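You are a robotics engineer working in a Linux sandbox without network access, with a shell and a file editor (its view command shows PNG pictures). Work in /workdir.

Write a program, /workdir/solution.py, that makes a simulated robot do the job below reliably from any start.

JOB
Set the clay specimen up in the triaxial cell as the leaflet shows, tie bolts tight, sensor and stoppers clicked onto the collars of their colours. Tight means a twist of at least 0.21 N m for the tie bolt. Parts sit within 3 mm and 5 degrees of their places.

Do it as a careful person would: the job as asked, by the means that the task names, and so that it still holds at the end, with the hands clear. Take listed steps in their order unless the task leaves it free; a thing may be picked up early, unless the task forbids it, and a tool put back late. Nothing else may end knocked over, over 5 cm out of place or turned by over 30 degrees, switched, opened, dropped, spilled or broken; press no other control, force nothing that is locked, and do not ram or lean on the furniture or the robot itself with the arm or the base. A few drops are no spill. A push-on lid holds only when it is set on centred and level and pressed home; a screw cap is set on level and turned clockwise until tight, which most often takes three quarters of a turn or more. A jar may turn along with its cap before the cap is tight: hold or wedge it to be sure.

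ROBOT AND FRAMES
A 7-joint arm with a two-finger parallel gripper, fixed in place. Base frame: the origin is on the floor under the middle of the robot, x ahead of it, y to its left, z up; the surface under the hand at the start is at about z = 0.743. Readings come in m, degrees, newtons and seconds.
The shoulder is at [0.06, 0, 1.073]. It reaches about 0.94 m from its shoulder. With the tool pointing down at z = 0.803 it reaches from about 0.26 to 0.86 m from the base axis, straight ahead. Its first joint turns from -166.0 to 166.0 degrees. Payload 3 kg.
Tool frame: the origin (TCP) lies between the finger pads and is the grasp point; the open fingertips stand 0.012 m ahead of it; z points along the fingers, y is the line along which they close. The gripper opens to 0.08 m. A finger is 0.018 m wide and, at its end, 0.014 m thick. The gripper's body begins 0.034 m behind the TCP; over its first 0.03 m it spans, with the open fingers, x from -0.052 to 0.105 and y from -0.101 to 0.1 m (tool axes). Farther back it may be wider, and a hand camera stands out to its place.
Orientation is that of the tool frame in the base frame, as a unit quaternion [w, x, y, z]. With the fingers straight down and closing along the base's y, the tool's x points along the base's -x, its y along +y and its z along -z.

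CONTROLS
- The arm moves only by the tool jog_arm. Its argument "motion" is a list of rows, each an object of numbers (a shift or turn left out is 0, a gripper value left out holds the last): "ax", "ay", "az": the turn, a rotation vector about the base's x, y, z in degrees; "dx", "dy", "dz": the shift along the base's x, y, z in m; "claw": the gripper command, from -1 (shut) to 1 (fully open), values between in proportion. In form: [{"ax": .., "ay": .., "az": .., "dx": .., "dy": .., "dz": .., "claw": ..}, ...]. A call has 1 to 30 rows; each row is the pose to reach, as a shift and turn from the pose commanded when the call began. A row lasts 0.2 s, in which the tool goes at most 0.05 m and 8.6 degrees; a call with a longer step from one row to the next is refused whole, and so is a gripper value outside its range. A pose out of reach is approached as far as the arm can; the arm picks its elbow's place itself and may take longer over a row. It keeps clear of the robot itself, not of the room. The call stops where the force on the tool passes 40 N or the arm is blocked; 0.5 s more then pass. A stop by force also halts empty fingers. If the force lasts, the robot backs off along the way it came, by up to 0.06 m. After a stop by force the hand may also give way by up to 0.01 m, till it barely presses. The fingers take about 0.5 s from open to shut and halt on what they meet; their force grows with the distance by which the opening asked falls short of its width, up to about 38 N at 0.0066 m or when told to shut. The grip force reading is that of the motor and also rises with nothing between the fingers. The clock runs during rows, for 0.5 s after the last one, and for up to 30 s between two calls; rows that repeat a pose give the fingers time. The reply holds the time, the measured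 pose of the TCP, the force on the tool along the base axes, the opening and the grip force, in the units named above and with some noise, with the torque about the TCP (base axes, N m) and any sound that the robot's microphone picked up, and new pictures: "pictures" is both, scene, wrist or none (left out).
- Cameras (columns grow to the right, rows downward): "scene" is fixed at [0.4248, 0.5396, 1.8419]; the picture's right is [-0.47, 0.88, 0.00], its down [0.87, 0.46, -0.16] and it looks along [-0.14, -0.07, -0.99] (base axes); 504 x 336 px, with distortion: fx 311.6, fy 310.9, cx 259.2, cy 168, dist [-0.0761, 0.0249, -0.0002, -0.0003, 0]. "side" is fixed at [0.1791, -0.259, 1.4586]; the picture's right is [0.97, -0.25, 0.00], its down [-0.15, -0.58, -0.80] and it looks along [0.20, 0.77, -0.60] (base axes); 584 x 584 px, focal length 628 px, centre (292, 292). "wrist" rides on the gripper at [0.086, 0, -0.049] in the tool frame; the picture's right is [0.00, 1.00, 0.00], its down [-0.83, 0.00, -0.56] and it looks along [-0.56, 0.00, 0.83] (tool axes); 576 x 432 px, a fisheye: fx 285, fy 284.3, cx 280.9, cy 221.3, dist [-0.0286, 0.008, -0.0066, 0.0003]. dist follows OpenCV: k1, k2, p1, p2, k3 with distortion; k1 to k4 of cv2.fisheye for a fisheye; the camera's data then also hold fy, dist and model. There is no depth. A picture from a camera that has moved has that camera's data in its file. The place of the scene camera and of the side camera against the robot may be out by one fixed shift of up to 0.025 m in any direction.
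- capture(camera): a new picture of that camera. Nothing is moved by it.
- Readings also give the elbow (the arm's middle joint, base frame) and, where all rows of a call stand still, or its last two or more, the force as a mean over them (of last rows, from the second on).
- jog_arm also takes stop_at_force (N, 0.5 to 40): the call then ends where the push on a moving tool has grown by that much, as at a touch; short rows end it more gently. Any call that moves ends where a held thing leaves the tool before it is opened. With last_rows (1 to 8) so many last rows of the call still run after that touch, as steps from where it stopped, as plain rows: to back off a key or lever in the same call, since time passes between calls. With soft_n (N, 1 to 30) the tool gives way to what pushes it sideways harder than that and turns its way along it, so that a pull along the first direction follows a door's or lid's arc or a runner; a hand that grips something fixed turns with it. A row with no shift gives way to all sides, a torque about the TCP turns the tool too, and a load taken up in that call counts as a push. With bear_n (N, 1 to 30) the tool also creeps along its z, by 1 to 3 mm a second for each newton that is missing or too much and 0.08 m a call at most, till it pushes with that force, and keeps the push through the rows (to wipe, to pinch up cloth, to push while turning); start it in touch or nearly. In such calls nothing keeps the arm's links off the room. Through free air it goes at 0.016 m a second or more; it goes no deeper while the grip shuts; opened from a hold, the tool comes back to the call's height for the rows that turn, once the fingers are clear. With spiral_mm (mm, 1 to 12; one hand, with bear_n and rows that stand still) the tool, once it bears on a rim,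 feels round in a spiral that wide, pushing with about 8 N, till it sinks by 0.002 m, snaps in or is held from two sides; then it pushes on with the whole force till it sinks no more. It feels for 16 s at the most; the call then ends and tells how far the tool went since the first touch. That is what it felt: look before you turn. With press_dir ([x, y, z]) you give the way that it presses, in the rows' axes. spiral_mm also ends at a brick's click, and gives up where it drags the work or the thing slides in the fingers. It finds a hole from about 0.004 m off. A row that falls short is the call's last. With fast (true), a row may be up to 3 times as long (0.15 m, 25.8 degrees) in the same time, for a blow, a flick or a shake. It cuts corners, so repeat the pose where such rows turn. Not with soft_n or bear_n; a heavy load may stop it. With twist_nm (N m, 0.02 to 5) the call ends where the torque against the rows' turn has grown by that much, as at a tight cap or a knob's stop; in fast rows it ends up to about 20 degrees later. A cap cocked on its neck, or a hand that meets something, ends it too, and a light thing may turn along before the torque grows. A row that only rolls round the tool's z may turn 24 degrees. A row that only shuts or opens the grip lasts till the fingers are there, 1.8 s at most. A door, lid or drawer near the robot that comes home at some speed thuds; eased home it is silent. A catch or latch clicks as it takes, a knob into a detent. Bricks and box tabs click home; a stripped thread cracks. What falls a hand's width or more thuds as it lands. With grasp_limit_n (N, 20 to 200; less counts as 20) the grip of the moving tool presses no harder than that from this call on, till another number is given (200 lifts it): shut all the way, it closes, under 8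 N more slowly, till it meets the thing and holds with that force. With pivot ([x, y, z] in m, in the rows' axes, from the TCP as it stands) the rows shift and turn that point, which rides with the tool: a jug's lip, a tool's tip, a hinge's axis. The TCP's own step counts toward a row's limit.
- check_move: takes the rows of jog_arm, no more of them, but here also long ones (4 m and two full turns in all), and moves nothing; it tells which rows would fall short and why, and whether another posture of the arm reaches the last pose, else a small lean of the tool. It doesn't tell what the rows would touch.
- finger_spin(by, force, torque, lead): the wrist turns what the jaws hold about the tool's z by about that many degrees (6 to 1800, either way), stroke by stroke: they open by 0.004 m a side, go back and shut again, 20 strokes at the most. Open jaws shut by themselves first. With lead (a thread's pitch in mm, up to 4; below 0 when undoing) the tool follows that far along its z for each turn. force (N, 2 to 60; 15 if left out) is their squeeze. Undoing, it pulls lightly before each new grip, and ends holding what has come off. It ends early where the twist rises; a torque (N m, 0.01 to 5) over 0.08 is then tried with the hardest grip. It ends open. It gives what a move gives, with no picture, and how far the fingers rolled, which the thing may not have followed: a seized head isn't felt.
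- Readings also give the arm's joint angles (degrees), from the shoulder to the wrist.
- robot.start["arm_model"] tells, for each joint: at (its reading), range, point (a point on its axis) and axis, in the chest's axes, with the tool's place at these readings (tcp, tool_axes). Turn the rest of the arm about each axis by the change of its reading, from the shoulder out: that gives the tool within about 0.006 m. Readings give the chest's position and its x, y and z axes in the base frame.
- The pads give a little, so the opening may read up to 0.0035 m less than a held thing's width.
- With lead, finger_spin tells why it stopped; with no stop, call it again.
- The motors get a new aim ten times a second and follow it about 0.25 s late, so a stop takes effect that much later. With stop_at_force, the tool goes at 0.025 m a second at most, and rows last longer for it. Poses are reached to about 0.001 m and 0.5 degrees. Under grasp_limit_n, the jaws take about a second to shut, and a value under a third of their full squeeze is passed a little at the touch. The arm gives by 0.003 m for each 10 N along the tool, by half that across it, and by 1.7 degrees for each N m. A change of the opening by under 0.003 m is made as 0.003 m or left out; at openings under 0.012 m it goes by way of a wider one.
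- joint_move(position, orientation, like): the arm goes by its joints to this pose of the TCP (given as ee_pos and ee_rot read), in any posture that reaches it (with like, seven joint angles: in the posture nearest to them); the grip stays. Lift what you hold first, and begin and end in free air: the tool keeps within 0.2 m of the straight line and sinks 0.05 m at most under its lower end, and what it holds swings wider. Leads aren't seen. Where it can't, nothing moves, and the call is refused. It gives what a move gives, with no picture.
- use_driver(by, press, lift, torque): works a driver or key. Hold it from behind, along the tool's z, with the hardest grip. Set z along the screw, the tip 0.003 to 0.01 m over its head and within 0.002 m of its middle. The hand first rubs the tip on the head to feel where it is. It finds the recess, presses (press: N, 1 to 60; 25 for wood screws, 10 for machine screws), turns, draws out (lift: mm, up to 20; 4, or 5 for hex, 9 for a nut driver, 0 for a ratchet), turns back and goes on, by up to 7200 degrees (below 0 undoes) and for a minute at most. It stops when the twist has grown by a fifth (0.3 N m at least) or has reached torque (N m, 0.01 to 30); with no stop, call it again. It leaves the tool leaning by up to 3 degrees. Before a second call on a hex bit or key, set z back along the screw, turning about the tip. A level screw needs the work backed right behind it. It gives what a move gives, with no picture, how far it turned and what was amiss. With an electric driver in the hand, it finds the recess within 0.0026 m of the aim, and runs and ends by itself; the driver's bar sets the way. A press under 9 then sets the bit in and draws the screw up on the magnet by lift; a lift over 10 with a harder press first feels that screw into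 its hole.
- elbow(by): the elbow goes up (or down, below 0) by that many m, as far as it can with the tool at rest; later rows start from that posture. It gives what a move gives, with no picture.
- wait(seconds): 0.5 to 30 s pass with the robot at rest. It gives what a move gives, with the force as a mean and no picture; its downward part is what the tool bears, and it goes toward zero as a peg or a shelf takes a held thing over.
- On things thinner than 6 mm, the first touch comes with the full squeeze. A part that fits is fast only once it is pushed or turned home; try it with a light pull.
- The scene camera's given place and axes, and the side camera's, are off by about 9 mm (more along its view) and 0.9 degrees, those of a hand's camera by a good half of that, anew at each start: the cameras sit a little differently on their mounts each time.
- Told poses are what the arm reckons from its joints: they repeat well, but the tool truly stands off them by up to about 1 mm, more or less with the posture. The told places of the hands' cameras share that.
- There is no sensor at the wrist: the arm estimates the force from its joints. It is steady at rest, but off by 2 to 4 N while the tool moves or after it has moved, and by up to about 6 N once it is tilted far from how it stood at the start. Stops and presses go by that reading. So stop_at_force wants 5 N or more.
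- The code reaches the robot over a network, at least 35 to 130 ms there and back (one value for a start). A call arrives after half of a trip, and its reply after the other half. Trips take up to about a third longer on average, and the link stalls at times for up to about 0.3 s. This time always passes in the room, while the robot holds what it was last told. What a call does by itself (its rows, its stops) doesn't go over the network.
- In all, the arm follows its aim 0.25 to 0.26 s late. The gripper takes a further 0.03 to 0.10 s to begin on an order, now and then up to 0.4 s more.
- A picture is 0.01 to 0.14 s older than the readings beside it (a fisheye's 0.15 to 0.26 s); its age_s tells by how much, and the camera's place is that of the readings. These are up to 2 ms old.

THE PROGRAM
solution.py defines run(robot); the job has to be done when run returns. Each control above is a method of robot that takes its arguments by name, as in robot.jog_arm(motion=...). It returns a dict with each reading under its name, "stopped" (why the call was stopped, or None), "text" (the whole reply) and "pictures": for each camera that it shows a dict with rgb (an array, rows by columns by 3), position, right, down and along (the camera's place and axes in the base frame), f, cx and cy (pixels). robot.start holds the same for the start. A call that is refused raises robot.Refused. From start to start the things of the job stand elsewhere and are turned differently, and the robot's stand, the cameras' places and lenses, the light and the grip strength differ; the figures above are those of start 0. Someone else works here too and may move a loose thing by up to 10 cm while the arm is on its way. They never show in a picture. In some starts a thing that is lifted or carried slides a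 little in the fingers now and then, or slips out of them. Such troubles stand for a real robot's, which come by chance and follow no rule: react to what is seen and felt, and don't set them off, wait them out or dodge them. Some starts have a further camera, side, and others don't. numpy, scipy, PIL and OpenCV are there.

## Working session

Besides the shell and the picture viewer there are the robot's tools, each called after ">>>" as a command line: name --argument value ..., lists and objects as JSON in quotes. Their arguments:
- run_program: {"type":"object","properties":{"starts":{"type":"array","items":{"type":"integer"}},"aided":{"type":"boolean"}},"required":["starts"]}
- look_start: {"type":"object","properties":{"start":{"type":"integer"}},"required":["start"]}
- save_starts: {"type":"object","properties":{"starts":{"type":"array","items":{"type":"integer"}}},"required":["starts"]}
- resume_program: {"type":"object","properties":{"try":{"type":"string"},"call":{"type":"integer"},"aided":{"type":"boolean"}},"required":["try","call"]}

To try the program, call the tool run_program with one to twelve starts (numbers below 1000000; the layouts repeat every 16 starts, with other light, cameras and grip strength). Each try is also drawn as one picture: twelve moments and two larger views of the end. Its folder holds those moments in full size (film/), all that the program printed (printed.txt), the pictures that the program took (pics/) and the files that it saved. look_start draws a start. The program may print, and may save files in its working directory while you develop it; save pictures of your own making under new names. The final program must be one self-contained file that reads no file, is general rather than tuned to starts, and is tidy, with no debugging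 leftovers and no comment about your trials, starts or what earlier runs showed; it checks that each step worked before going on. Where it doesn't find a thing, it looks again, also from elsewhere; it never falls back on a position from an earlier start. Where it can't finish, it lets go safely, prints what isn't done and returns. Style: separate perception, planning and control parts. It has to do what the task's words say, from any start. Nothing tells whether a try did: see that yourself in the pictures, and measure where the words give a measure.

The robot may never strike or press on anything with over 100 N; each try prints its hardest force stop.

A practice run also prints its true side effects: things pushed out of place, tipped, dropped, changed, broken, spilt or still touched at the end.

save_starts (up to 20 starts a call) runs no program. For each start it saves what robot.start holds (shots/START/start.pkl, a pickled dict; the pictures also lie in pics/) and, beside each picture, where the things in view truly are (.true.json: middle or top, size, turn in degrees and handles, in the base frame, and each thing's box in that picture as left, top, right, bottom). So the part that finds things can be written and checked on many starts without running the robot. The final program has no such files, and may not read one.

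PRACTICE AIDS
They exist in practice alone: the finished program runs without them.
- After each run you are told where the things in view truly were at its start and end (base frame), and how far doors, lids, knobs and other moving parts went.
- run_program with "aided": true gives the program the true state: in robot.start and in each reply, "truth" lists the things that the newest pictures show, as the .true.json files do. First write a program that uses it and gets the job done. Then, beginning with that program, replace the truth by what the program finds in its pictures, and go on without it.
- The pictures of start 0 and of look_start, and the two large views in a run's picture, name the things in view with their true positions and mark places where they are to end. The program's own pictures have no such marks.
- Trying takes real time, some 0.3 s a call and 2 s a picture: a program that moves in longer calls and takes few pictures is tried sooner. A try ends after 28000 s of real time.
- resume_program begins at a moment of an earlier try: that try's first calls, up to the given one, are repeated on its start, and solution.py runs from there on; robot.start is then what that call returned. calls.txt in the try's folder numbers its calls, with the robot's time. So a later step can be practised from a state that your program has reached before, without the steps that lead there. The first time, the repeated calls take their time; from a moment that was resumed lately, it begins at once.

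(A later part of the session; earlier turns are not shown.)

>>> run_program --starts '[60,73,74,75,76,77,78,79]' --aided true

```text
start 60: the program ran to its end; ended at 2009 s after 738 calls; force stops 0; side effects: none; picture: runs/030_start60/film.png
truly, at the start (base frame, m): porous disc middle [0.367, 0.345, 0.771], turned 78.0 degrees; clay specimen middle [-0.1, 0.535, 0.784], turned -118.0 degrees; porous disc middle [0.441, 0.33, 0.771], turned 78.0 degrees; top platen middle [0.038, 0.712, 0.754], turned -117.0 degrees; cell wall middle [0.016, 0.57, 0.811], turned 64.0 degrees; cell head middle [-0.153, 0.701, 0.767], turned 85.0 degrees; loading piston middle [0.304, 0.493, 0.79], turned -42.0 degrees; steel ball middle [0.509, 0.316, 0.778], turned 78.0 degrees; tie bolt middle [0.405, 0.404, 0.844], turned 78.0 degrees; tie bolt middle [0.464, 0.392, 0.844], turned 78.0 degrees; tie bolt middle [0.522, 0.38, 0.844], turned 78.0 degrees; blue stopper middle [0.26, 0.428, 0.757], turned -75.0 degrees; pressure sensor middle [0.43, 0.572, 0.757], turned 171.0 degrees; red stopper middle [0.061, 0.438, 0.757], turned 116.0 degrees; cell base middle [0.181, 0.542, 0.769], turned -32.0 degrees
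truly, at the end (base frame, m): porous disc middle [0.193, 0.56, 0.794], turned -137.0 degrees; clay specimen middle [0.193, 0.56, 0.835], turned 39.0 degrees; porous disc middle [0.193, 0.56, 0.876], turned -95.0 degrees; top platen middle [0.192, 0.56, 0.887], turned 19.0 degrees; cell wall middle [0.193, 0.56, 0.842], turned 165.0 degrees; cell head middle [0.183, 0.56, 0.924], turned 88.0 degrees; loading piston middle [0.193, 0.56, 0.94], turned -105.0 degrees; steel ball middle [0.193, 0.561, 0.991], turned 164.0 degrees; tie bolt middle [0.226, 0.612, 0.853], turned -108.0 degrees; tie bolt middle [0.131, 0.562, 0.853], turned -22.0 degrees; tie bolt middle [0.222, 0.505, 0.853], turned 152.0 degrees; blue stopper middle [0.096, 0.5, 0.797], turned -111.0 degrees; pressure sensor middle [0.138, 0.473, 0.804], turned -77.0 degrees; red stopper middle [0.181, 0.447, 0.797], turned -64.0 degrees; cell base middle [0.181, 0.541, 0.769], turned -32.0 degrees
The cell is set up.
real 2474 cpu 221

start 73: the program ran to its end; ended at 2099 s after 808 calls; force stops 0; side effects: none; picture: runs/030_start73/film.png
truly, at the start (base frame, m): porous disc middle [0.625, 0.519, 0.775], turned 20.0 degrees; clay specimen middle [0.322, 0.778, 0.788], turned -51.0 degrees; porous disc middle [0.651, 0.449, 0.775], turned 20.0 degrees; top platen middle [0.106, 0.636, 0.758], turned 151.0 degrees; cell wall middle [0.246, 0.691, 0.815], turned 43.0 degrees; cell head middle [0.152, 0.834, 0.771], turned -13.0 degrees; loading piston middle [0.545, 0.592, 0.794], turned 21.0 degrees; steel ball middle [0.676, 0.383, 0.782], turned 20.0 degrees; tie bolt middle [0.695, 0.518, 0.848], turned 20.0 degrees; tie bolt middle [0.716, 0.462, 0.848], turned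 20.0 degrees; tie bolt middle [0.737, 0.406, 0.848], turned 20.0 degrees; blue stopper middle [0.443, 0.34, 0.761], turned -146.0 degrees; pressure sensor middle [0.614, 0.277, 0.761], turned -97.0 degrees; red stopper middle [0.214, 0.513, 0.761], turned 66.0 degrees; cell base middle [0.386, 0.602, 0.773], turned -45.0 degrees
truly, at the end (base frame, m): porous disc middle [0.401, 0.617, 0.798], turned 155.0 degrees; clay specimen middle [0.402, 0.616, 0.839], turned 113.0 degrees; porous disc middle [0.4, 0.616, 0.88], turned -117.0 degrees; top platen middle [0.401, 0.616, 0.891], turned 1.0 degrees; cell wall middle [0.402, 0.616, 0.846], turned -170.0 degrees; cell head middle [0.408, 0.623, 0.928], turned -45.0 degrees; loading piston middle [0.402, 0.617, 0.944], turned -68.0 degrees; steel ball middle [0.401, 0.617, 0.994], turned 80.0 degrees; tie bolt middle [0.446, 0.66, 0.857], turned -2.0 degrees; tie bolt middle [0.342, 0.633, 0.856], turned 81.0 degrees; tie bolt middle [0.417, 0.557, 0.856], turned 57.0 degrees; blue stopper middle [0.294, 0.581, 0.801], turned -98.0 degrees; pressure sensor middle [0.329, 0.545, 0.808], turned -80.0 degrees; red stopper middle [0.364, 0.51, 0.801], turned 159.0 degrees; cell base middle [0.386, 0.602, 0.773], turned -46.0 degrees
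The cell is set up.
real 2542 cpu 233

start 74: the program ran to its end; ended at 1991 s after 760 calls; force stops 0; side effects: none; picture: runs/030_start74/film.png
truly, at the start (base frame, m): porous disc middle [0.628, -0.214, 0.775], turned -29.0 degrees; clay specimen middle [0.586, 0.099, 0.788], turned 26.0 degrees; porous disc middle [0.591, -0.28, 0.775], turned -29.0 degrees; top platen middle [0.668, 0.233, 0.758], turned 82.0 degrees; cell wall middle [0.808, 0.134, 0.815], turned 78.0 degrees; cell head middle [0.873, 0.278, 0.771], turned -126.0 degrees; loading piston middle [0.502, -0.283, 0.794], turned 89.0 degrees; steel ball middle [0.558, -0.341, 0.782], turned -29.0 degrees; tie bolt middle [0.673, -0.268, 0.848], turned -29.0 degrees; tie bolt middle [0.643, -0.321, 0.848], turned -29.0 degrees; tie bolt middle [0.615, -0.373, 0.848], turned -29.0 degrees; blue stopper middle [0.526, -0.204, 0.761], turned 174.0 degrees; pressure sensor middle [0.452, -0.111, 0.761], turned -78.0 degrees; red stopper middle [0.528, -0.049, 0.761], turned -169.0 degrees
truly, at the end (base frame, m): porous disc middle [0.711, -0.071, 0.798], turned 179.0 degrees; clay specimen middle [0.711, -0.072, 0.839], turned 102.0 degrees; porous disc middle [0.712, -0.072, 0.88], turned 1.0 degrees; top platen middle [0.711, -0.071, 0.891], turned -128.0 degrees; cell wall middle [0.71, -0.071, 0.846], turned 135.0 degrees; cell head middle [0.71, -0.061, 0.928], turned 0.0 degrees; loading piston middle [0.711, -0.071, 0.944], turned -164.0 degrees; steel ball middle [0.712, -0.071, 0.995], turned 176.0 degrees; tie bolt middle [0.764, -0.102, 0.857], turned -32.0 degrees; tie bolt middle [0.711, -0.009, 0.857], turned -102.0 degrees; tie bolt middle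 [0.656, -0.101, 0.857], turned 29.0 degrees; blue stopper middle [0.648, 0.024, 0.801], turned 124.0 degrees; pressure sensor middle [0.623, -0.019, 0.808], turned -154.0 degrees; red stopper middle [0.597, -0.062, 0.801], turned -124.0 degrees; cell base middle [0.692, -0.06, 0.773], turned -121.0 degrees
The cell is set up.
real 2331 cpu 208

start 75: the program ran to its end; ended at 1932 s after 761 calls; force stops 0; side effects: none; picture: runs/030_start75/film.png
truly, at the start (base frame, m): porous disc middle [0.591, 0.361, 0.755], turned 28.0 degrees; clay specimen middle [0.242, 0.497, 0.768], turned 13.0 degrees; porous disc middle [0.626, 0.295, 0.755], turned 28.0 degrees; top platen middle [0.264, 0.623, 0.738], turned -159.0 degrees; cell wall middle [0.381, 0.687, 0.795], turned 26.0 degrees; cell head middle [0.22, 0.798, 0.751], turned -81.0 degrees; loading piston middle [0.455, 0.358, 0.775], turned -88.0 degrees; steel ball middle [0.659, 0.234, 0.762], turned 28.0 degrees; tie bolt middle [0.66, 0.37, 0.828], turned 28.0 degrees; tie bolt middle [0.688, 0.317, 0.828], turned 28.0 degrees; tie bolt middle [0.716, 0.265, 0.828], turned 28.0 degrees; blue stopper middle [0.401, 0.34, 0.741], turned 24.0 degrees; pressure sensor middle [0.535, 0.203, 0.741], turned 113.0 degrees; red stopper middle [0.533, 0.105, 0.741], turned 29.0 degrees
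truly, at the end (base frame, m): porous disc middle [0.451, 0.515, 0.778], turned 46.0 degrees; clay specimen middle [0.451, 0.514, 0.819], turned -77.0 degrees; porous disc middle [0.451, 0.514, 0.86], turned -134.0 degrees; top platen middle [0.451, 0.514, 0.871], turned -85.0 degrees; cell wall middle [0.451, 0.515, 0.826], turned -3.0 degrees; cell head middle [0.451, 0.504, 0.908], turned 180.0 degrees; loading piston middle [0.451, 0.514, 0.924], turned -86.0 degrees; steel ball middle [0.451, 0.515, 0.975], turned 54.0 degrees; tie bolt middle [0.504, 0.546, 0.837], turned 66.0 degrees; tie bolt middle [0.397, 0.545, 0.837], turned -127.0 degrees; tie bolt middle [0.451, 0.452, 0.837], turned 107.0 degrees; blue stopper middle [0.338, 0.506, 0.781], turned -127.0 degrees; pressure sensor middle [0.363, 0.462, 0.788], turned -93.0 degrees; red stopper middle [0.388, 0.419, 0.781], turned -69.0 degrees; cell base middle [0.432, 0.503, 0.753], turned -60.0 degrees
Setback while trying to set the cell head in: the cell head slipped out of the fingers.
The cell is set up.
real 2384 cpu 236

start 76: the program ran to its end; ended at 2017 s after 778 calls; force stops 0; side effects: none; picture: runs/030_start76/film.png
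truly, at the start (base frame, m): porous disc middle [0.367, 0.346, 0.771], turned 78.0 degrees; clay specimen middle [-0.1, 0.535, 0.784], turned -118.0 degrees; porous disc middle [0.44, 0.331, 0.771], turned 78.0 degrees; top platen middle [0.037, 0.712, 0.754], turned -117.0 degrees; cell wall middle [0.016, 0.57, 0.811], turned 64.0 degrees; cell head middle [-0.153, 0.701, 0.767], turned 85.0 degrees; loading piston middle [0.304, 0.493, 0.79], turned -42.0 degrees; steel ball middle [0.509, 0.316, 0.778], turned 78.0 degrees; tie bolt middle [0.405, 0.404, 0.844], turned 78.0 degrees; tie bolt middle [0.464, 0.392, 0.844], turned 78.0 degrees; tie bolt middle [0.522, 0.38, 0.844], turned 78.0 degrees; blue stopper middle [0.26, 0.428, 0.757], turned -75.0 degrees; pressure sensor middle [0.43, 0.572, 0.757], turned 171.0 degrees; red stopper middle [0.061, 0.438, 0.757], turned 116.0 degrees; cell base middle [0.181, 0.542, 0.769], turned -32.0 degrees; leaflet middle [0.243, 0.779, 0.879], turned -33.0 degrees
truly, at the end (base frame, m): porous disc middle [0.191, 0.559, 0.794], turned -152.0 degrees; clay specimen middle [0.193, 0.559, 0.835], turned 75.0 degrees; porous disc middle [0.193, 0.559, 0.876], turned -92.0 degrees; top platen middle [0.192, 0.561, 0.887], turned -29.0 degrees; cell wall middle [0.193, 0.559, 0.842], turned 106.0 degrees; cell head middle [0.198, 0.568, 0.924], turned -32.0 degrees; loading piston middle [0.193, 0.56, 0.94], turned -59.0 degrees; steel ball middle [0.193, 0.56, 0.991], turned -55.0 degrees; tie bolt middle [0.225, 0.612, 0.853], turned -54.0 degrees; tie bolt middle [0.13, 0.562, 0.853], turned -86.0 degrees; tie bolt middle [0.221, 0.505, 0.853], turned -123.0 degrees; blue stopper middle [0.096, 0.5, 0.797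], turned -111.0 degrees; pressure sensor middle [0.138, 0.473, 0.804], turned -77.0 degrees; red stopper middle [0.18, 0.447, 0.797], turned -64.0 degrees; cell base middle [0.181, 0.541, 0.769], turned -32.0 degrees
Setback while trying to set the cell head in: the cell head had left its place.
The cell is set up.
real 2453 cpu 237

start 77: the program ran to its end; ended at 2096 s after 803 calls; force stops 0; side effects: none; picture: runs/030_start77/film.png
truly, at the start (base frame, m): porous disc middle [0.721, 0.114, 0.772], turned -11.0 degrees; clay specimen middle [0.403, 0.477, 0.784], turned -63.0 degrees; porous disc middle [0.707, 0.041, 0.772], turned -11.0 degrees; top platen middle [0.401, 0.568, 0.754], turned -79.0 degrees; cell wall middle [0.539, 0.507, 0.811], turned 36.0 degrees; cell head middle [0.52, 0.697, 0.767], turned -13.0 degrees; loading piston middle [0.691, 0.503, 0.791], turned -130.0 degrees; steel ball middle [0.695, -0.028, 0.779], turned -11.0 degrees; tie bolt middle [0.781, 0.078, 0.845], turned -11.0 degrees; tie bolt middle [0.77, 0.018, 0.845], turned -11.0 degrees; tie bolt middle [0.759, -0.04, 0.845], turned -11.0 degrees; blue stopper middle [0.577, 0.201, 0.757], turned -140.0 degrees; pressure sensor middle [0.533, 0.018, 0.757], turned -92.0 degrees; red stopper middle [0.571, -0.114, 0.757], turned 111.0 degrees
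truly, at the end (base frame, m): porous disc middle [0.621, 0.316, 0.795], turned 122.0 degrees; clay specimen middle [0.621, 0.316, 0.836], turned 90.0 degrees; porous disc middle [0.62, 0.317, 0.877], turned -146.0 degrees; top platen middle [0.62, 0.317, 0.888], turned -1.0 degrees; cell wall middle [0.62, 0.317, 0.842], turned -4.0 degrees; cell head middle [0.614, 0.325, 0.924], turned 34.0 degrees; loading piston middle [0.62, 0.316, 0.94], turned -126.0 degrees; steel ball middle [0.621, 0.317, 0.991], turned 28.0 degrees; tie bolt middle [0.682, 0.32, 0.853], turned 49.0 degrees; tie bolt middle [0.586, 0.368, 0.853], turned 117.0 degrees; tie bolt middle [0.592, 0.261, 0.853], turned 11.0 degrees; blue stopper middle [0.515, 0.36, 0.798], turned 68.0 degrees; pressure sensor middle [0.518, 0.31, 0.805], turned -142.0 degrees; red stopper middle [0.521, 0.26, 0.798], turned -101.0 degrees; cell base middle [0.599, 0.315, 0.769], turned -86.0 degrees
Setback while trying to find the parts: the loading piston was not found.
The cell is set up.
real 2943 cpu 482

start 78: the program ran to its end; ended at 1843 s after 671 calls; force stops 0; side effects: none; picture: runs/030_start78/film.png
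truly, at the start (base frame, m): porous disc middle [0.564, 0.463, 0.765], turned 55.0 degrees; clay specimen middle [0.337, 0.396, 0.777], turned -66.0 degrees; porous disc middle [0.626, 0.42, 0.765], turned 55.0 degrees; top platen middle [0.167, 0.563, 0.747], turned -4.0 degrees; cell wall middle [0.207, 0.847, 0.804], turned 55.0 degrees; cell head middle [0.076, 0.738, 0.76], turned 127.0 degrees; loading piston middle [0.284, 0.775, 0.784], turned 138.0 degrees; steel ball middle [0.683, 0.38, 0.772], turned 55.0 degrees; tie bolt middle [0.622, 0.502, 0.837], turned 55.0 degrees; tie bolt middle [0.671, 0.468, 0.837], turned 55.0 degrees; tie bolt middle [0.72, 0.434, 0.837], turned 55.0 degrees; blue stopper middle [0.358, 0.317, 0.75], turned 103.0 degrees; pressure sensor middle [0.534, 0.331, 0.75], turned 15.0 degrees; red stopper middle [0.448, 0.259, 0.75], turned 55.0 degrees; cell base middle [0.362, 0.586, 0.762], turned -50.0 degrees
truly, at the end (base frame, m): porous disc middle [0.377, 0.599, 0.787], turned -110.0 degrees; clay specimen middle [0.378, 0.601, 0.829], turned -41.0 degrees; porous disc middle [0.377, 0.601, 0.87], turned -111.0 degrees; top platen middle [0.378, 0.601, 0.881], turned -70.0 degrees; cell wall middle [0.378, 0.599, 0.835], turned -115.0 degrees; cell head middle [0.38, 0.59, 0.917], turned -170.0 degrees; loading piston middle [0.378, 0.6, 0.933], turned -65.0 degrees; steel ball middle [0.379, 0.601, 0.984], turned 92.0 degrees; tie bolt middle [0.425, 0.64, 0.846], turned -112.0 degrees; tie bolt middle [0.32, 0.621, 0.846], turned 67.0 degrees; tie bolt middle [0.389, 0.539, 0.846], turned 122.0 degrees; blue stopper middle [0.268, 0.572, 0.79], turned -109.0 degrees; pressure sensor middle [0.3, 0.534, 0.797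], turned -94.0 degrees; red stopper middle [0.333, 0.496, 0.79], turned -65.0 degrees; cell base middle [0.362, 0.586, 0.762], turned -50.0 degrees
The cell is set up.
real 2163 cpu 181

start 79: the program ran to its end; ended at 2104 s after 883 calls; force stops 0; side effects: none; picture: runs/030_start79/film.png
truly, at the start (base frame, m): porous disc middle [0.534, 0.404, 0.755], turned 34.0 degrees; clay specimen middle [0.286, 0.407, 0.768], turned 177.0 degrees; porous disc middle [0.576, 0.342, 0.755], turned 34.0 degrees; top platen middle [0.225, 0.669, 0.738], turned -170.0 degrees; cell wall middle [0.301, 0.815, 0.795], turned -146.0 degrees; cell head middle [0.118, 0.768, 0.751], turned -57.0 degrees; loading piston middle [0.778, 0.286, 0.775], turned 81.0 degrees; steel ball middle [0.615, 0.284, 0.763], turned 34.0 degrees; tie bolt middle [0.602, 0.419, 0.828], turned 34.0 degrees; tie bolt middle [0.636, 0.369, 0.828], turned 34.0 degrees; tie bolt middle [0.669, 0.32, 0.828], turned 34.0 degrees; blue stopper middle [0.443, 0.303, 0.741], turned 14.0 degrees; pressure sensor middle [0.339, 0.355, 0.741], turned 81.0 degrees; red stopper middle [0.439, 0.211, 0.741], turned 159.0 degrees; parts holder middle [0.605, 0.349, 0.753], turned -56.0 degrees
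truly, at the end (base frame, m): porous disc middle [0.422, 0.547, 0.778], turned 66.0 degrees; clay specimen middle [0.421, 0.546, 0.819], turned -87.0 degrees; porous disc middle [0.422, 0.547, 0.861], turned 66.0 degrees; top platen middle [0.421, 0.547, 0.872], turned -150.0 degrees; cell wall middle [0.421, 0.547, 0.826], turned -34.0 degrees; cell head middle [0.428, 0.553, 0.908], turned -54.0 degrees; loading piston middle [0.421, 0.547, 0.924], turned -79.0 degrees; steel ball middle [0.421, 0.547, 0.975], turned 68.0 degrees; tie bolt middle [0.471, 0.583, 0.837], turned -70.0 degrees; tie bolt middle [0.364, 0.573, 0.837], turned -104.0 degrees; tie bolt middle [0.427, 0.485, 0.837], turned 61.0 degrees; blue stopper middle [0.309, 0.528, 0.781], turned -131.0 degrees; pressure sensor middle [0.338, 0.488, 0.788], turned -100.0 degrees; red stopper middle [0.367, 0.447, 0.781], turned -96.0 degrees; cell base middle [0.403, 0.535, 0.753], turned -54.0 degrees
Setback while trying to set the red stopper in: the red stopper did not go down.
The cell is set up.
real 2709 cpu 234
```

```bash
cd /workdir && ls && cat mk.sh && wc -l src/* && mkdir -p old/v9 && cp src/* old/v9/
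```

```text
calls.py
ctl.py
drop.py
drops.py
dropsim.py
dv.py
e.sh
ed.py
exp1.py
exp2.py
exp3.py
exp4.py
exp5.py
exp6.py
geo.py
inh.py
jolt.py
mk.sh
notes.py
old
ov.py
pics
pics.py
plansim.py
r.sh
rec.py
rep.py
replay.py
runs
shots
slides.py
slips.py
solution.py
spins.py
src
start0
stats.py
tmp
trk.py
turns.py
#!/bin/bash
# usage: mk.sh extra files...
cd /workdir; cat src/*.py "$@" > solution.py; python3 -c "import ast;ast.parse(open('solution.py').read())"
   121 src/a_base.py
   205 src/b_solids.py
    75 src/c_parts.py
    67 src/c_things.py
   182 src/d_view.py
   246 src/e_fit.py
   461 src/f_scene.py
   538 src/g_plan.py
    86 src/h_arm.py
   431 src/i_job.py
  2412 total
```

```bash
cd /workdir && cat src/a_base.py src/b_solids.py src/c_parts.py src/c_things.py
```

```text
"""Sets a clay specimen up in a triaxial cell, in the order that the leaflet shows.

Sections: geometry, the parts' shapes, perception, planning, control, the job.
Lengths are in metres and angles in degrees; a pose is a 4 x 4 matrix in the base frame.
"""
import collections
import contextlib
import copy
import functools
import heapq
import itertools
from dataclasses import dataclass, field, replace

import cv2
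import numpy as np
from scipy import ndimage
from scipy.spatial.transform import Rotation

MM = 0.001
UP = np.array([0.0, 0.0, 1.0])


class Failure(Exception):
    """A step could not be done."""


# ======================================================================================
# Geometry
# ======================================================================================

def pose(position=(0, 0, 0), rotation=np.eye(3)):
    T = np.eye(4)
    T[:3, :3] = rotation
    T[:3, 3] = position
    return T


def turn(x=0.0, y=0.0, z=0.0):
    """The rotation matrix of a rotation vector."""
    return cv2.Rodrigues(np.radians([float(x), float(y), float(z)]))[0]


def turn_vector(R):
    return Rotation.from_matrix(R).as_rotvec(degrees=True)


def inverse(T):
    return pose(-T[:3, :3].T @ T[:3, 3], T[:3, :3].T)


def apply(T, points):
    return np.asarray(points, float) @ T[:3, :3].T + T[:3, 3]


def shifted(T, shift):
    return pose(T[:3, 3] + shift, T[:3, :3])


def raised(T, by):
    return shifted(T, by * UP)


def turned_about(T, point, R):
    return pose(point - R @ point, R) @ T


def at_height(T, z):
    return raised(T, z - T[2, 3])


def unit(v):
    return v / (np.linalg.norm(v, axis=-1, keepdims=True) + 1e-12)


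def heading(v):
    return float(np.degrees(np.arctan2(v[1], v[0])))


def direction(angle):
    return turn(z=angle)[:, 0]


def wrap(angle, period=360.0):
    return (angle + period / 2) % period - period / 2


def angle_between(a, b):
    return float(np.degrees(np.arctan2(np.linalg.norm(np.cross(a, b)), np.dot(a, b))))


def aligning(a, b):
    """The smallest rotation that takes direction a to direction b."""
    return turn(*(unit(np.cross(a, b)) * angle_between(a, b)))


def tilt(T):
    return angle_between(T[:3, 2], UP)


def is_lying(T):
    return 45 < tilt(T) < 135


def distance(A, B):
    return float(np.linalg.norm(A[:3, 3] - B[:3, 3]))


def flat_distance(A, B):
    return float(np.linalg.norm(A[:2, 3] - B[:2, 3]))


def between(A, B, share):
    w = turn_vector(B[:3, :3] @ A[:3, :3].T)
    return pose(A[:3, 3] + share * (B[:3, 3] - A[:3, 3]), turn(*(share * w)) @ A[:3, :3])


def hand_rotation(yaw, pitch=0.0):
    """Fingers down and the camera looking toward yaw; pitch swings the fingers that way."""
    return turn(z=yaw) @ turn(y=180.0 - pitch)


# ======================================================================================
# Shapes
# ======================================================================================

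class Drum:
    """An upright cylinder or tube in a part's own frame, given in millimetres."""

    def __init__(self, radius, bottom, top, at=(0, 0), bore=0.0, colour=None, edges="bts"):
        self.radius, self.bottom, self.top, self.bore = radius * MM, bottom * MM, top * MM, bore * MM
        self.at = np.array(at, float) * MM
        self.colour = colour
        self.edges = edges  # which edges show: b(ottom), t(op), s(ides), i(nner top)

    def ring(self, radius, z, spacing):
        a = np.linspace(0, 2 * np.pi, max(8, int(2 * np.pi * radius / spacing)), endpoint=False)
        c, s = np.cos(a), np.sin(a)
        return np.c_[self.at[0] + radius * c, self.at[1] + radius * s, z + 0 * a], np.c_[-s, c, 0 * a]

    def outline(self, eye, spacing):
        """Runs of edge points with their tangents, as seen from the eye."""
        rings = {"b": (self.radius, self.bottom), "t": (self.radius, self.top), "i": (self.bore, self.top)}
        runs = [self.ring(*rings[edge], spacing) for edge in self.edges if edge in rings]
        toward = eye[:2] - self.at
        if "s" in self.edges and np.linalg.norm(toward) > 1.05 * self.radius:
            half = np.arccos(self.radius / np.linalg.norm(toward))
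            for a in np.arctan2(toward[1], toward[0]) + np.array([-half, half]):
                foot = self.at + self.radius * np.array([np.cos(a), np.sin(a)])
                runs.append(line_run(np.r_[foot, self.bottom], np.r_[foot, self.top], spacing))
        return runs

    def hides(self, points, eye, grow):
        ray, offset = eye - points, points[:, :2] - self.at
        a = (ray[:, :2] ** 2).sum(1) + 1e-14
        b = (ray[:, :2] * offset).sum(1)
        square = b * b - a * ((offset ** 2).sum(1) - (self.radius + grow) ** 2)
        root = np.sqrt(np.maximum(square, 0))
        ends = (np.array([[self.bottom - grow], [self.top + grow]]) - points[:, 2]) / (ray[:, 2] + 1e-12)
        enter = np.maximum(np.maximum((-b - root) / a, ends.min(0)), 0)
        leave = np.minimum(np.minimum((-b + root) / a, ends.max(0)), 1)
        return (square > 0) & (enter < leave)

    def gap_to(self, points):
        r = np.linalg.norm(points[:, :2] - self.at, axis=1)
        across = np.maximum(r - self.radius, self.bore - r if self.bore else -1)
        along = np.maximum(points[:, 2] - self.top, self.bottom - points[:, 2])
        return outside_distance(np.c_[across, along])

    def skin(self, spacing):
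        """Points on the surface."""
        count = max(1, int(np.ceil((self.top - self.bottom) / spacing)))
        rings = [(self.radius, z) for z in np.linspace(self.bottom, self.top, count + 1)]
        rings += itertools.product(np.arange(self.radius - spacing, self.bore, -spacing), (self.bottom, self.top))
        return np.vstack([self.ring(r, z, spacing)[0] for r, z in rings])

    def core(self):
        """Points well inside, which show the solid's colour from any side."""
        r = (self.radius + self.bore) / 2
        heights = self.bottom + np.array([0.3, 0.7]) * (self.top - self.bottom)
        return np.vstack([self.ring(r, z, 1.0)[0] for z in heights])


class Sphere(Drum):
    """A polished ball that rests on its frame's origin."""

    def __init__(self, radius):
        super().__init__(radius, 0, 2 * radius, colour="glint")

    def core(self):
        """Points near the top, where the lamps are mirrored."""
        return self.ring(0.25 * self.radius, 1.45 * self.radius, 1.0)[0]

    def outline(self, eye, spacing):
        points, tangents = self.ring(self.radius, 0.0, spacing)
        R = aligning(UP, eye - self.radius * UP)
        return [(points @ R.T + self.radius * UP, tangents @ R.T)]

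    def hides(self, points, eye, grow):
        ray, offset = unit(eye - points), self.radius * UP - points
        nearest = np.maximum((ray * offset).sum(1), 0)[:, None] * ray
        return np.linalg.norm(offset - nearest, axis=1) < 0.98 * self.radius + grow


class Block:
    """A box in a part's own frame, given in millimetres."""

    def __init__(self, low, high, colour=None, edges="t"):
        self.low, self.high = np.array(low, float) * MM, np.array(high, float) * MM
        self.colour = colour
        self.edges = edges  # which edges show: b(ottom), t(op)

    def outline(self, eye, spacing):
        (x0, y0, z0), (x1, y1, z1) = self.low, self.high
        runs = []
        for edge in self.edges:
            z = z1 if edge == "t" else z0
            corners = np.array([[x0, y0, z], [x1, y0, z], [x1, y1, z], [x0, y1, z]])
            runs += [line_run(corners[i - 1], corners[i], spacing) for i in range(4)]
        return runs

    def hides(self, points, eye, grow):
        ends = (np.array([[self.low - grow], [self.high + grow]]) - points) / (eye - points + 1e-12)
        return np.maximum(ends.min(0).max(1), 0) < np.minimum(ends.max(0).min(1), 1)

    def gap_to(self, points):
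        return outside_distance(np.maximum(points - self.high, self.low - points))

    def skin(self, spacing):
        counts = np.ceil((self.high - self.low) / spacing).astype(int) + 1
        points = grid(*map(np.linspace, self.low, self.high, counts))
        return points[self.gap_to(points) > -1e-9]

    def core(self):
        return self.low + grid([0.1, 0.3, 0.7, 0.9], [0.25, 0.75], [0.9]) * (self.high - self.low)


class Easel(Block):
    """A box whose front leans back, so that its top edge stands at y = back."""

    def __init__(self, low, high, back):
        super().__init__(low, high)
        self.back = back * MM
        self.front = unit(np.array([0, self.low[2] - self.high[2], self.back - self.low[1]]))

    def outline(self, eye, spacing):
        (x0, y0, z0), (x1, _, z1) = self.low, self.high
        corners = np.array([[x0, y0, z0], [x1, y0, z0], [x1, self.back, z1], [x0, self.back, z1]])
        return [line_run(corners[i - 1], corners[i], spacing) for i in range(4)]

    def hides(self, points, eye, grow):
        before, eye_before = (points - self.low) @ self.front, (eye - self.low) @ self.front
        through = points + (before / (before - eye_before + 1e-12))[:, None] * (eye - points)
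        return (before * np.sign(eye_before) < -MM) & (super().gap_to(through) < grow)

    def gap_to(self, points):
        return np.maximum(super().gap_to(points), (points - self.low) @ self.front)


class Lines:
    """Straight edges without a body: each path is a list of corners in millimetres."""

    colour = None

    def __init__(self, *paths):
        self.paths = [np.array(path, float) * MM for path in paths]

    def outline(self, eye, spacing):
        return [line_run(a, b, spacing) for path in self.paths for a, b in zip(path, path[1:])]

    def hides(self, points, eye, grow):
        return np.zeros(len(points), bool)


def grid(*axes):
    return np.stack(np.meshgrid(*axes, indexing="ij"), -1).reshape(-1, len(axes))


def line_run(start, end, spacing):
    count = max(1, int(np.linalg.norm(end - start) / spacing))
    shares = (np.arange(count)[:, None] + 0.5) / count
    return start + shares * (end - start), np.tile(unit(end - start), (count, 1))


def outside_distance(excess):
    return np.linalg.norm(np.maximum(excess, 0), axis=1) + np.minimum(excess.max(1), 0)


class Shape:
    """A rigid thing made of drums and blocks."""

    def __init__(self, *solids, fused=(), clear=False):
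        self.solids = solids + tuple(fused)
        self.fused = fused  # solids cast in one piece, with no edges between their tops
        self.clear = clear  # what lies behind it shows through

    def outline(self, eye, spacing):
        """The edge points that the eye sees, and their tangents."""
        runs = [run for solid in self.solids for run in solid.outline(eye, spacing)]
        points, tangents = (np.vstack(column) for column in zip(*runs))
        seen = self.clear | ~self.hides(points, eye, -0.1 * MM)
        for solid in self.fused:
            seen &= (solid.gap_to(points - 0.2 * MM * UP) > -0.1 * MM) | (solid.gap_to(points) > 0.1 * MM)
        return points[seen], tangents[seen]

    def hides(self, points, eye, grow):
        return np.any([solid.hides(points, eye, grow) for solid in self.solids], axis=0)

    def gap_to(self, points):
        return np.min([solid.gap_to(points) for solid in self.solids], axis=0)

    def skin(self, spacing):
        return np.vstack([solid.skin(spacing) for solid in self.solids])

    def points(self):
        return self.skin(10 * MM)

    def middle(self):
        return (self.points.min(0) + self.points.max(0)) / 2

    def radius(self):
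        return np.linalg.norm(self.points - self.middle, axis=1).max()


# The cell base's frame: origin on the bench under the pedestal, y away from the collars.
LUG_ANGLES = (90, 210, 330)
LUGS = [62 * direction(angle)[:2] for angle in LUG_ANGLES]
COLLARS = [(-50, -101.9), (0, -101.9), (50, -101.9)]

BASE = Shape(
    Block((-79, -124, 0), (79, 81.7, 11)),
    Drum(44.2, 30.3, 33.3, edges="bt"),
    Drum(19, 33.3, 44, edges="t"),
    Block((-69.3, -117.4, 11), (69.3, -86.2, 29), colour="brass"),
    *[Drum(13, 29, 30.3, at, edges="t") for at in COLLARS],
    *[Drum(4.2, 30.3, 46, at, edges="") for at in COLLARS],
    fused=[Drum(54.8, 11, 30, bore=45, colour="blue", edges="ts")]
    + [Drum(12.3, 11, 30, at, edges="ts") for at in LUGS])
DISC = Shape(Drum(18.8, 0.2, 6))
SPECIMEN = Shape(Drum(18.9, 0.2, 75.8, colour="clay"))
PLATEN = Shape(Drum(18.7, 0.2, 15.8, colour="brass"))
WALL = Shape(Drum(50, 0, 130, bore=44.8, edges="btsi"), clear=True)
HEAD = Shape(
    Drum(16.8, 15.5, 41.8, bore=8.3, edges="ts"),
    fused=[Drum(54.8, 4, 15.2, bore=20, colour="blue")]
    + [Drum(12.3, 4, 15.2, at, bore=6, colour="blue") for at in LUGS])
BOLT = Shape(
    Drum(3.7, 1, 152.6, edges="s"),
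    Drum(8.5, 152.6, 160.3, edges="b"),
    Drum(14, 160.3, 174.6, colour="black", edges="bs"),
    Drum(13.3, 174.6, 175.2, edges="t"))
PISTON = Shape(Drum(6, 0, 75.5, edges="bs"), Drum(11.9, 75.5, 89, bore=4.8, edges="btsi"))
BALL = Shape(Sphere(7.9))
DIMPLE = Shape(Drum(4.8, 0, 1.6, edges="t"))  # what the ball rests in, in the ball's frame


def plug(length, colour):
    """A stopper or the sensor: a steel socket, mouth down, under a coloured cap."""
    return Shape(Drum(9.9, 0.2, 15.7, edges="bs"), Drum(10.9, 15.7, length - 2, colour=colour, edges="bs"),
                 Drum(9.1, length - 2, length - 0.2, edges="t"))


# The holder's frame: origin on the bench under its board, y toward the bolts.
HOLDER_DISCS = [(-85.5, -28.5, 22), (-10.5, -28.5, 22)]
HOLDER_BOLTS = [(-60.5, 34.5, 10), (-0.5, 34.5, 10), (59.5, 34.5, 10)]
HOLDER_BALL = (60, -28.5, 24.5)
HOLDER_PLACES = {DISC: HOLDER_DISCS, BOLT: HOLDER_BOLTS, BALL: [HOLDER_BALL]}
HOLDER = Shape(
    Block((-135, -60, 0), (135, 60, 10)),
    Block((-121, 14, 10), (83.5, 54, 45.3)),
    Drum(5.7, 44, 45.5, (-106, 34), edges="t"),
    Drum(8.5, 10, 27, HOLDER_BALL[:2], edges="s"),
    *[Drum(10, 10, 21.5, place[:2], edges="") for place in HOLDER_DISCS])

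# The leaflet's frame: origin on the bench under the middle of its lower edge, y toward its back.
LEAFLET = Shape(Easel((-210, 0, 5), (210, 193, 264), back=149))
PANEL = 84 * MM  # the width of one of its pictures


def fingers(gap):
    """The two fingers in the tool frame."""
    half = gap / MM / 2
    steps = [((-9, 0, -7), (9, 15, 12)), ((-10, 6, -18), (10, 23, -7)), ((-10.5, 7, -34), (10.5, 27, -18))]
    return [Block((x0, y, z0), (x1, y + y1 - y0, z1))
            for (x0, y0, z0), (x1, y1, z1) in steps for y in (half + y0, -half - y1)]


PALM = [Block((-22, -102, -60), (22, 102, -34)), Block((-30, -104, -108), (30, 104, -60))]
WRIST = [
    Block((-52, -30, -110), (-22, 30, -45.5)),
    Block((22, -22, -110), (97, 22, -43)),
    Block((97, -22, -105), (116, 22, -58)),
    Block((-28, -100, -155), (28, 100, -108)),
    Drum(48, -290, -100)]
OPEN_PADS = Shape(Lines(*[np.array(path) * (1, side, 1) + (0, 0.3, 0) for side in (1, -1) for path in (
    [(8.8, 41, 10.2), (8.8, 49.2, 10.2), (8.8, 49.5, -4.85)],
    [(8.8, 41, -4.85), (8.8, 48.5, -4.85), (-8.8, 48.5, -4.85), (-8.8, 41, -4.85)])]))


@dataclass(eq=False)
class Thing:
    """Something on the bench. Its pose is None while it is not known."""

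    name: str
    shape: Shape
    pose: np.ndarray = field(default=None, init=False)
    last_seen: np.ndarray = field(default=None, init=False)  # its pose before it was lost
    carrier: object = field(default=None, init=False)  # the thing that it sits in, if not the bench
    sure = 0.4  # the least match score at which it counts as seen


@dataclass(eq=False)
class Part(Thing):
    """A part of the cell, and how it is handled. Sizes in millimetres, along its own axis."""

    length: float
    width: float  # between the fingers
    hold: float  # where the fingers take it
    seat: tuple  # its place in the cell base's frame
    rise: float = 12  # how far over its seat it is free
    lip: float = 5  # a touch higher over its seat than this means that it has landed on an edge
    depth: float = 3  # how far ahead of the TCP the held point lies
    rim: float = 0  # how far from the axis it is held
    squeeze: float = 200  # N
    turns: tuple = tuple(range(0, 360, 15))  # the turns about the axis at which it fits
    reversible: bool = False
    rolls: bool = False  # it may lie on its side
    waists: tuple = ()  # other places to take it when it lies, as (where, width), the best balanced first
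    sure: float = 0.4
    seated: bool = field(default=False, init=False)


LUG_TO_LUG = 132 * MM  # how far over its seat a tie bolt has its tip in the head's lug
THREAD = 7.4 * MM  # how far it is screwed in from its seat
THREAD_PITCH = 1.25  # mm


def cell_parts():
    """The parts by their kind, in the leaflet's order."""
    def disc(name, height):
        return Part(name, DISC, 6.3, 38, 3.2, (0, 0, height), depth=9.6, reversible=True)

    def push_fit(name, length, colour, hold):
        return Part(name, plug(length, colour), length, 22, hold, None, rise=22, rolls=True, sure=0.35)

    return {
        "stack": [
            disc("lower porous disc", 44),
            Part("clay specimen", SPECIMEN, 76, 38, 60, (0, 0, 50.3), squeeze=20, reversible=True, rolls=True,
                 waists=((38, 38),)),
            disc("upper porous disc", 126.3),
            Part("top platen", PLATEN, 16, 38, 9, (0, 0, 132.6), depth=6, reversible=True)],
        "wall": [Part("cell wall", WALL, 130, 5, 118, (0, 0, 30), rise=132, lip=2.2, rim=47.4, reversible=True,
                      rolls=True, sure=0.23)],
        "head": [Part("cell head", HEAD, 42, 34, 31, (0, 0, 156), lip=2.6, turns=(0, 120, 240))],
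        "bolts": [Part(f"tie bolt {number}", BOLT, 176, 28, 168.5, (*lug, 26), rise=154, lip=2.6, depth=6, rolls=True,
                       waists=((115, 7.4), (135, 7.4), (90, 7.4), (65, 7.4)), sure=0.38)
                  for number, lug in enumerate(LUGS, 1)],
        "piston": [Part("loading piston", PISTON, 89, 24, 82, (0, 0, 148.6), rise=57, lip=47.2, rolls=True,
                        waists=((56, 12), (36, 12)), sure=0.35)],
        "ball": [Part("steel ball", BALL, 16, 16, 8, (0, 0, 236), depth=8, sure=0.33)],
        "plugs": [push_fit("blue stopper", 38, "blue", 27), push_fit("pressure sensor", 52, "black", 34),
                  push_fit("red stopper", 38, "red", 27)],
    }
```

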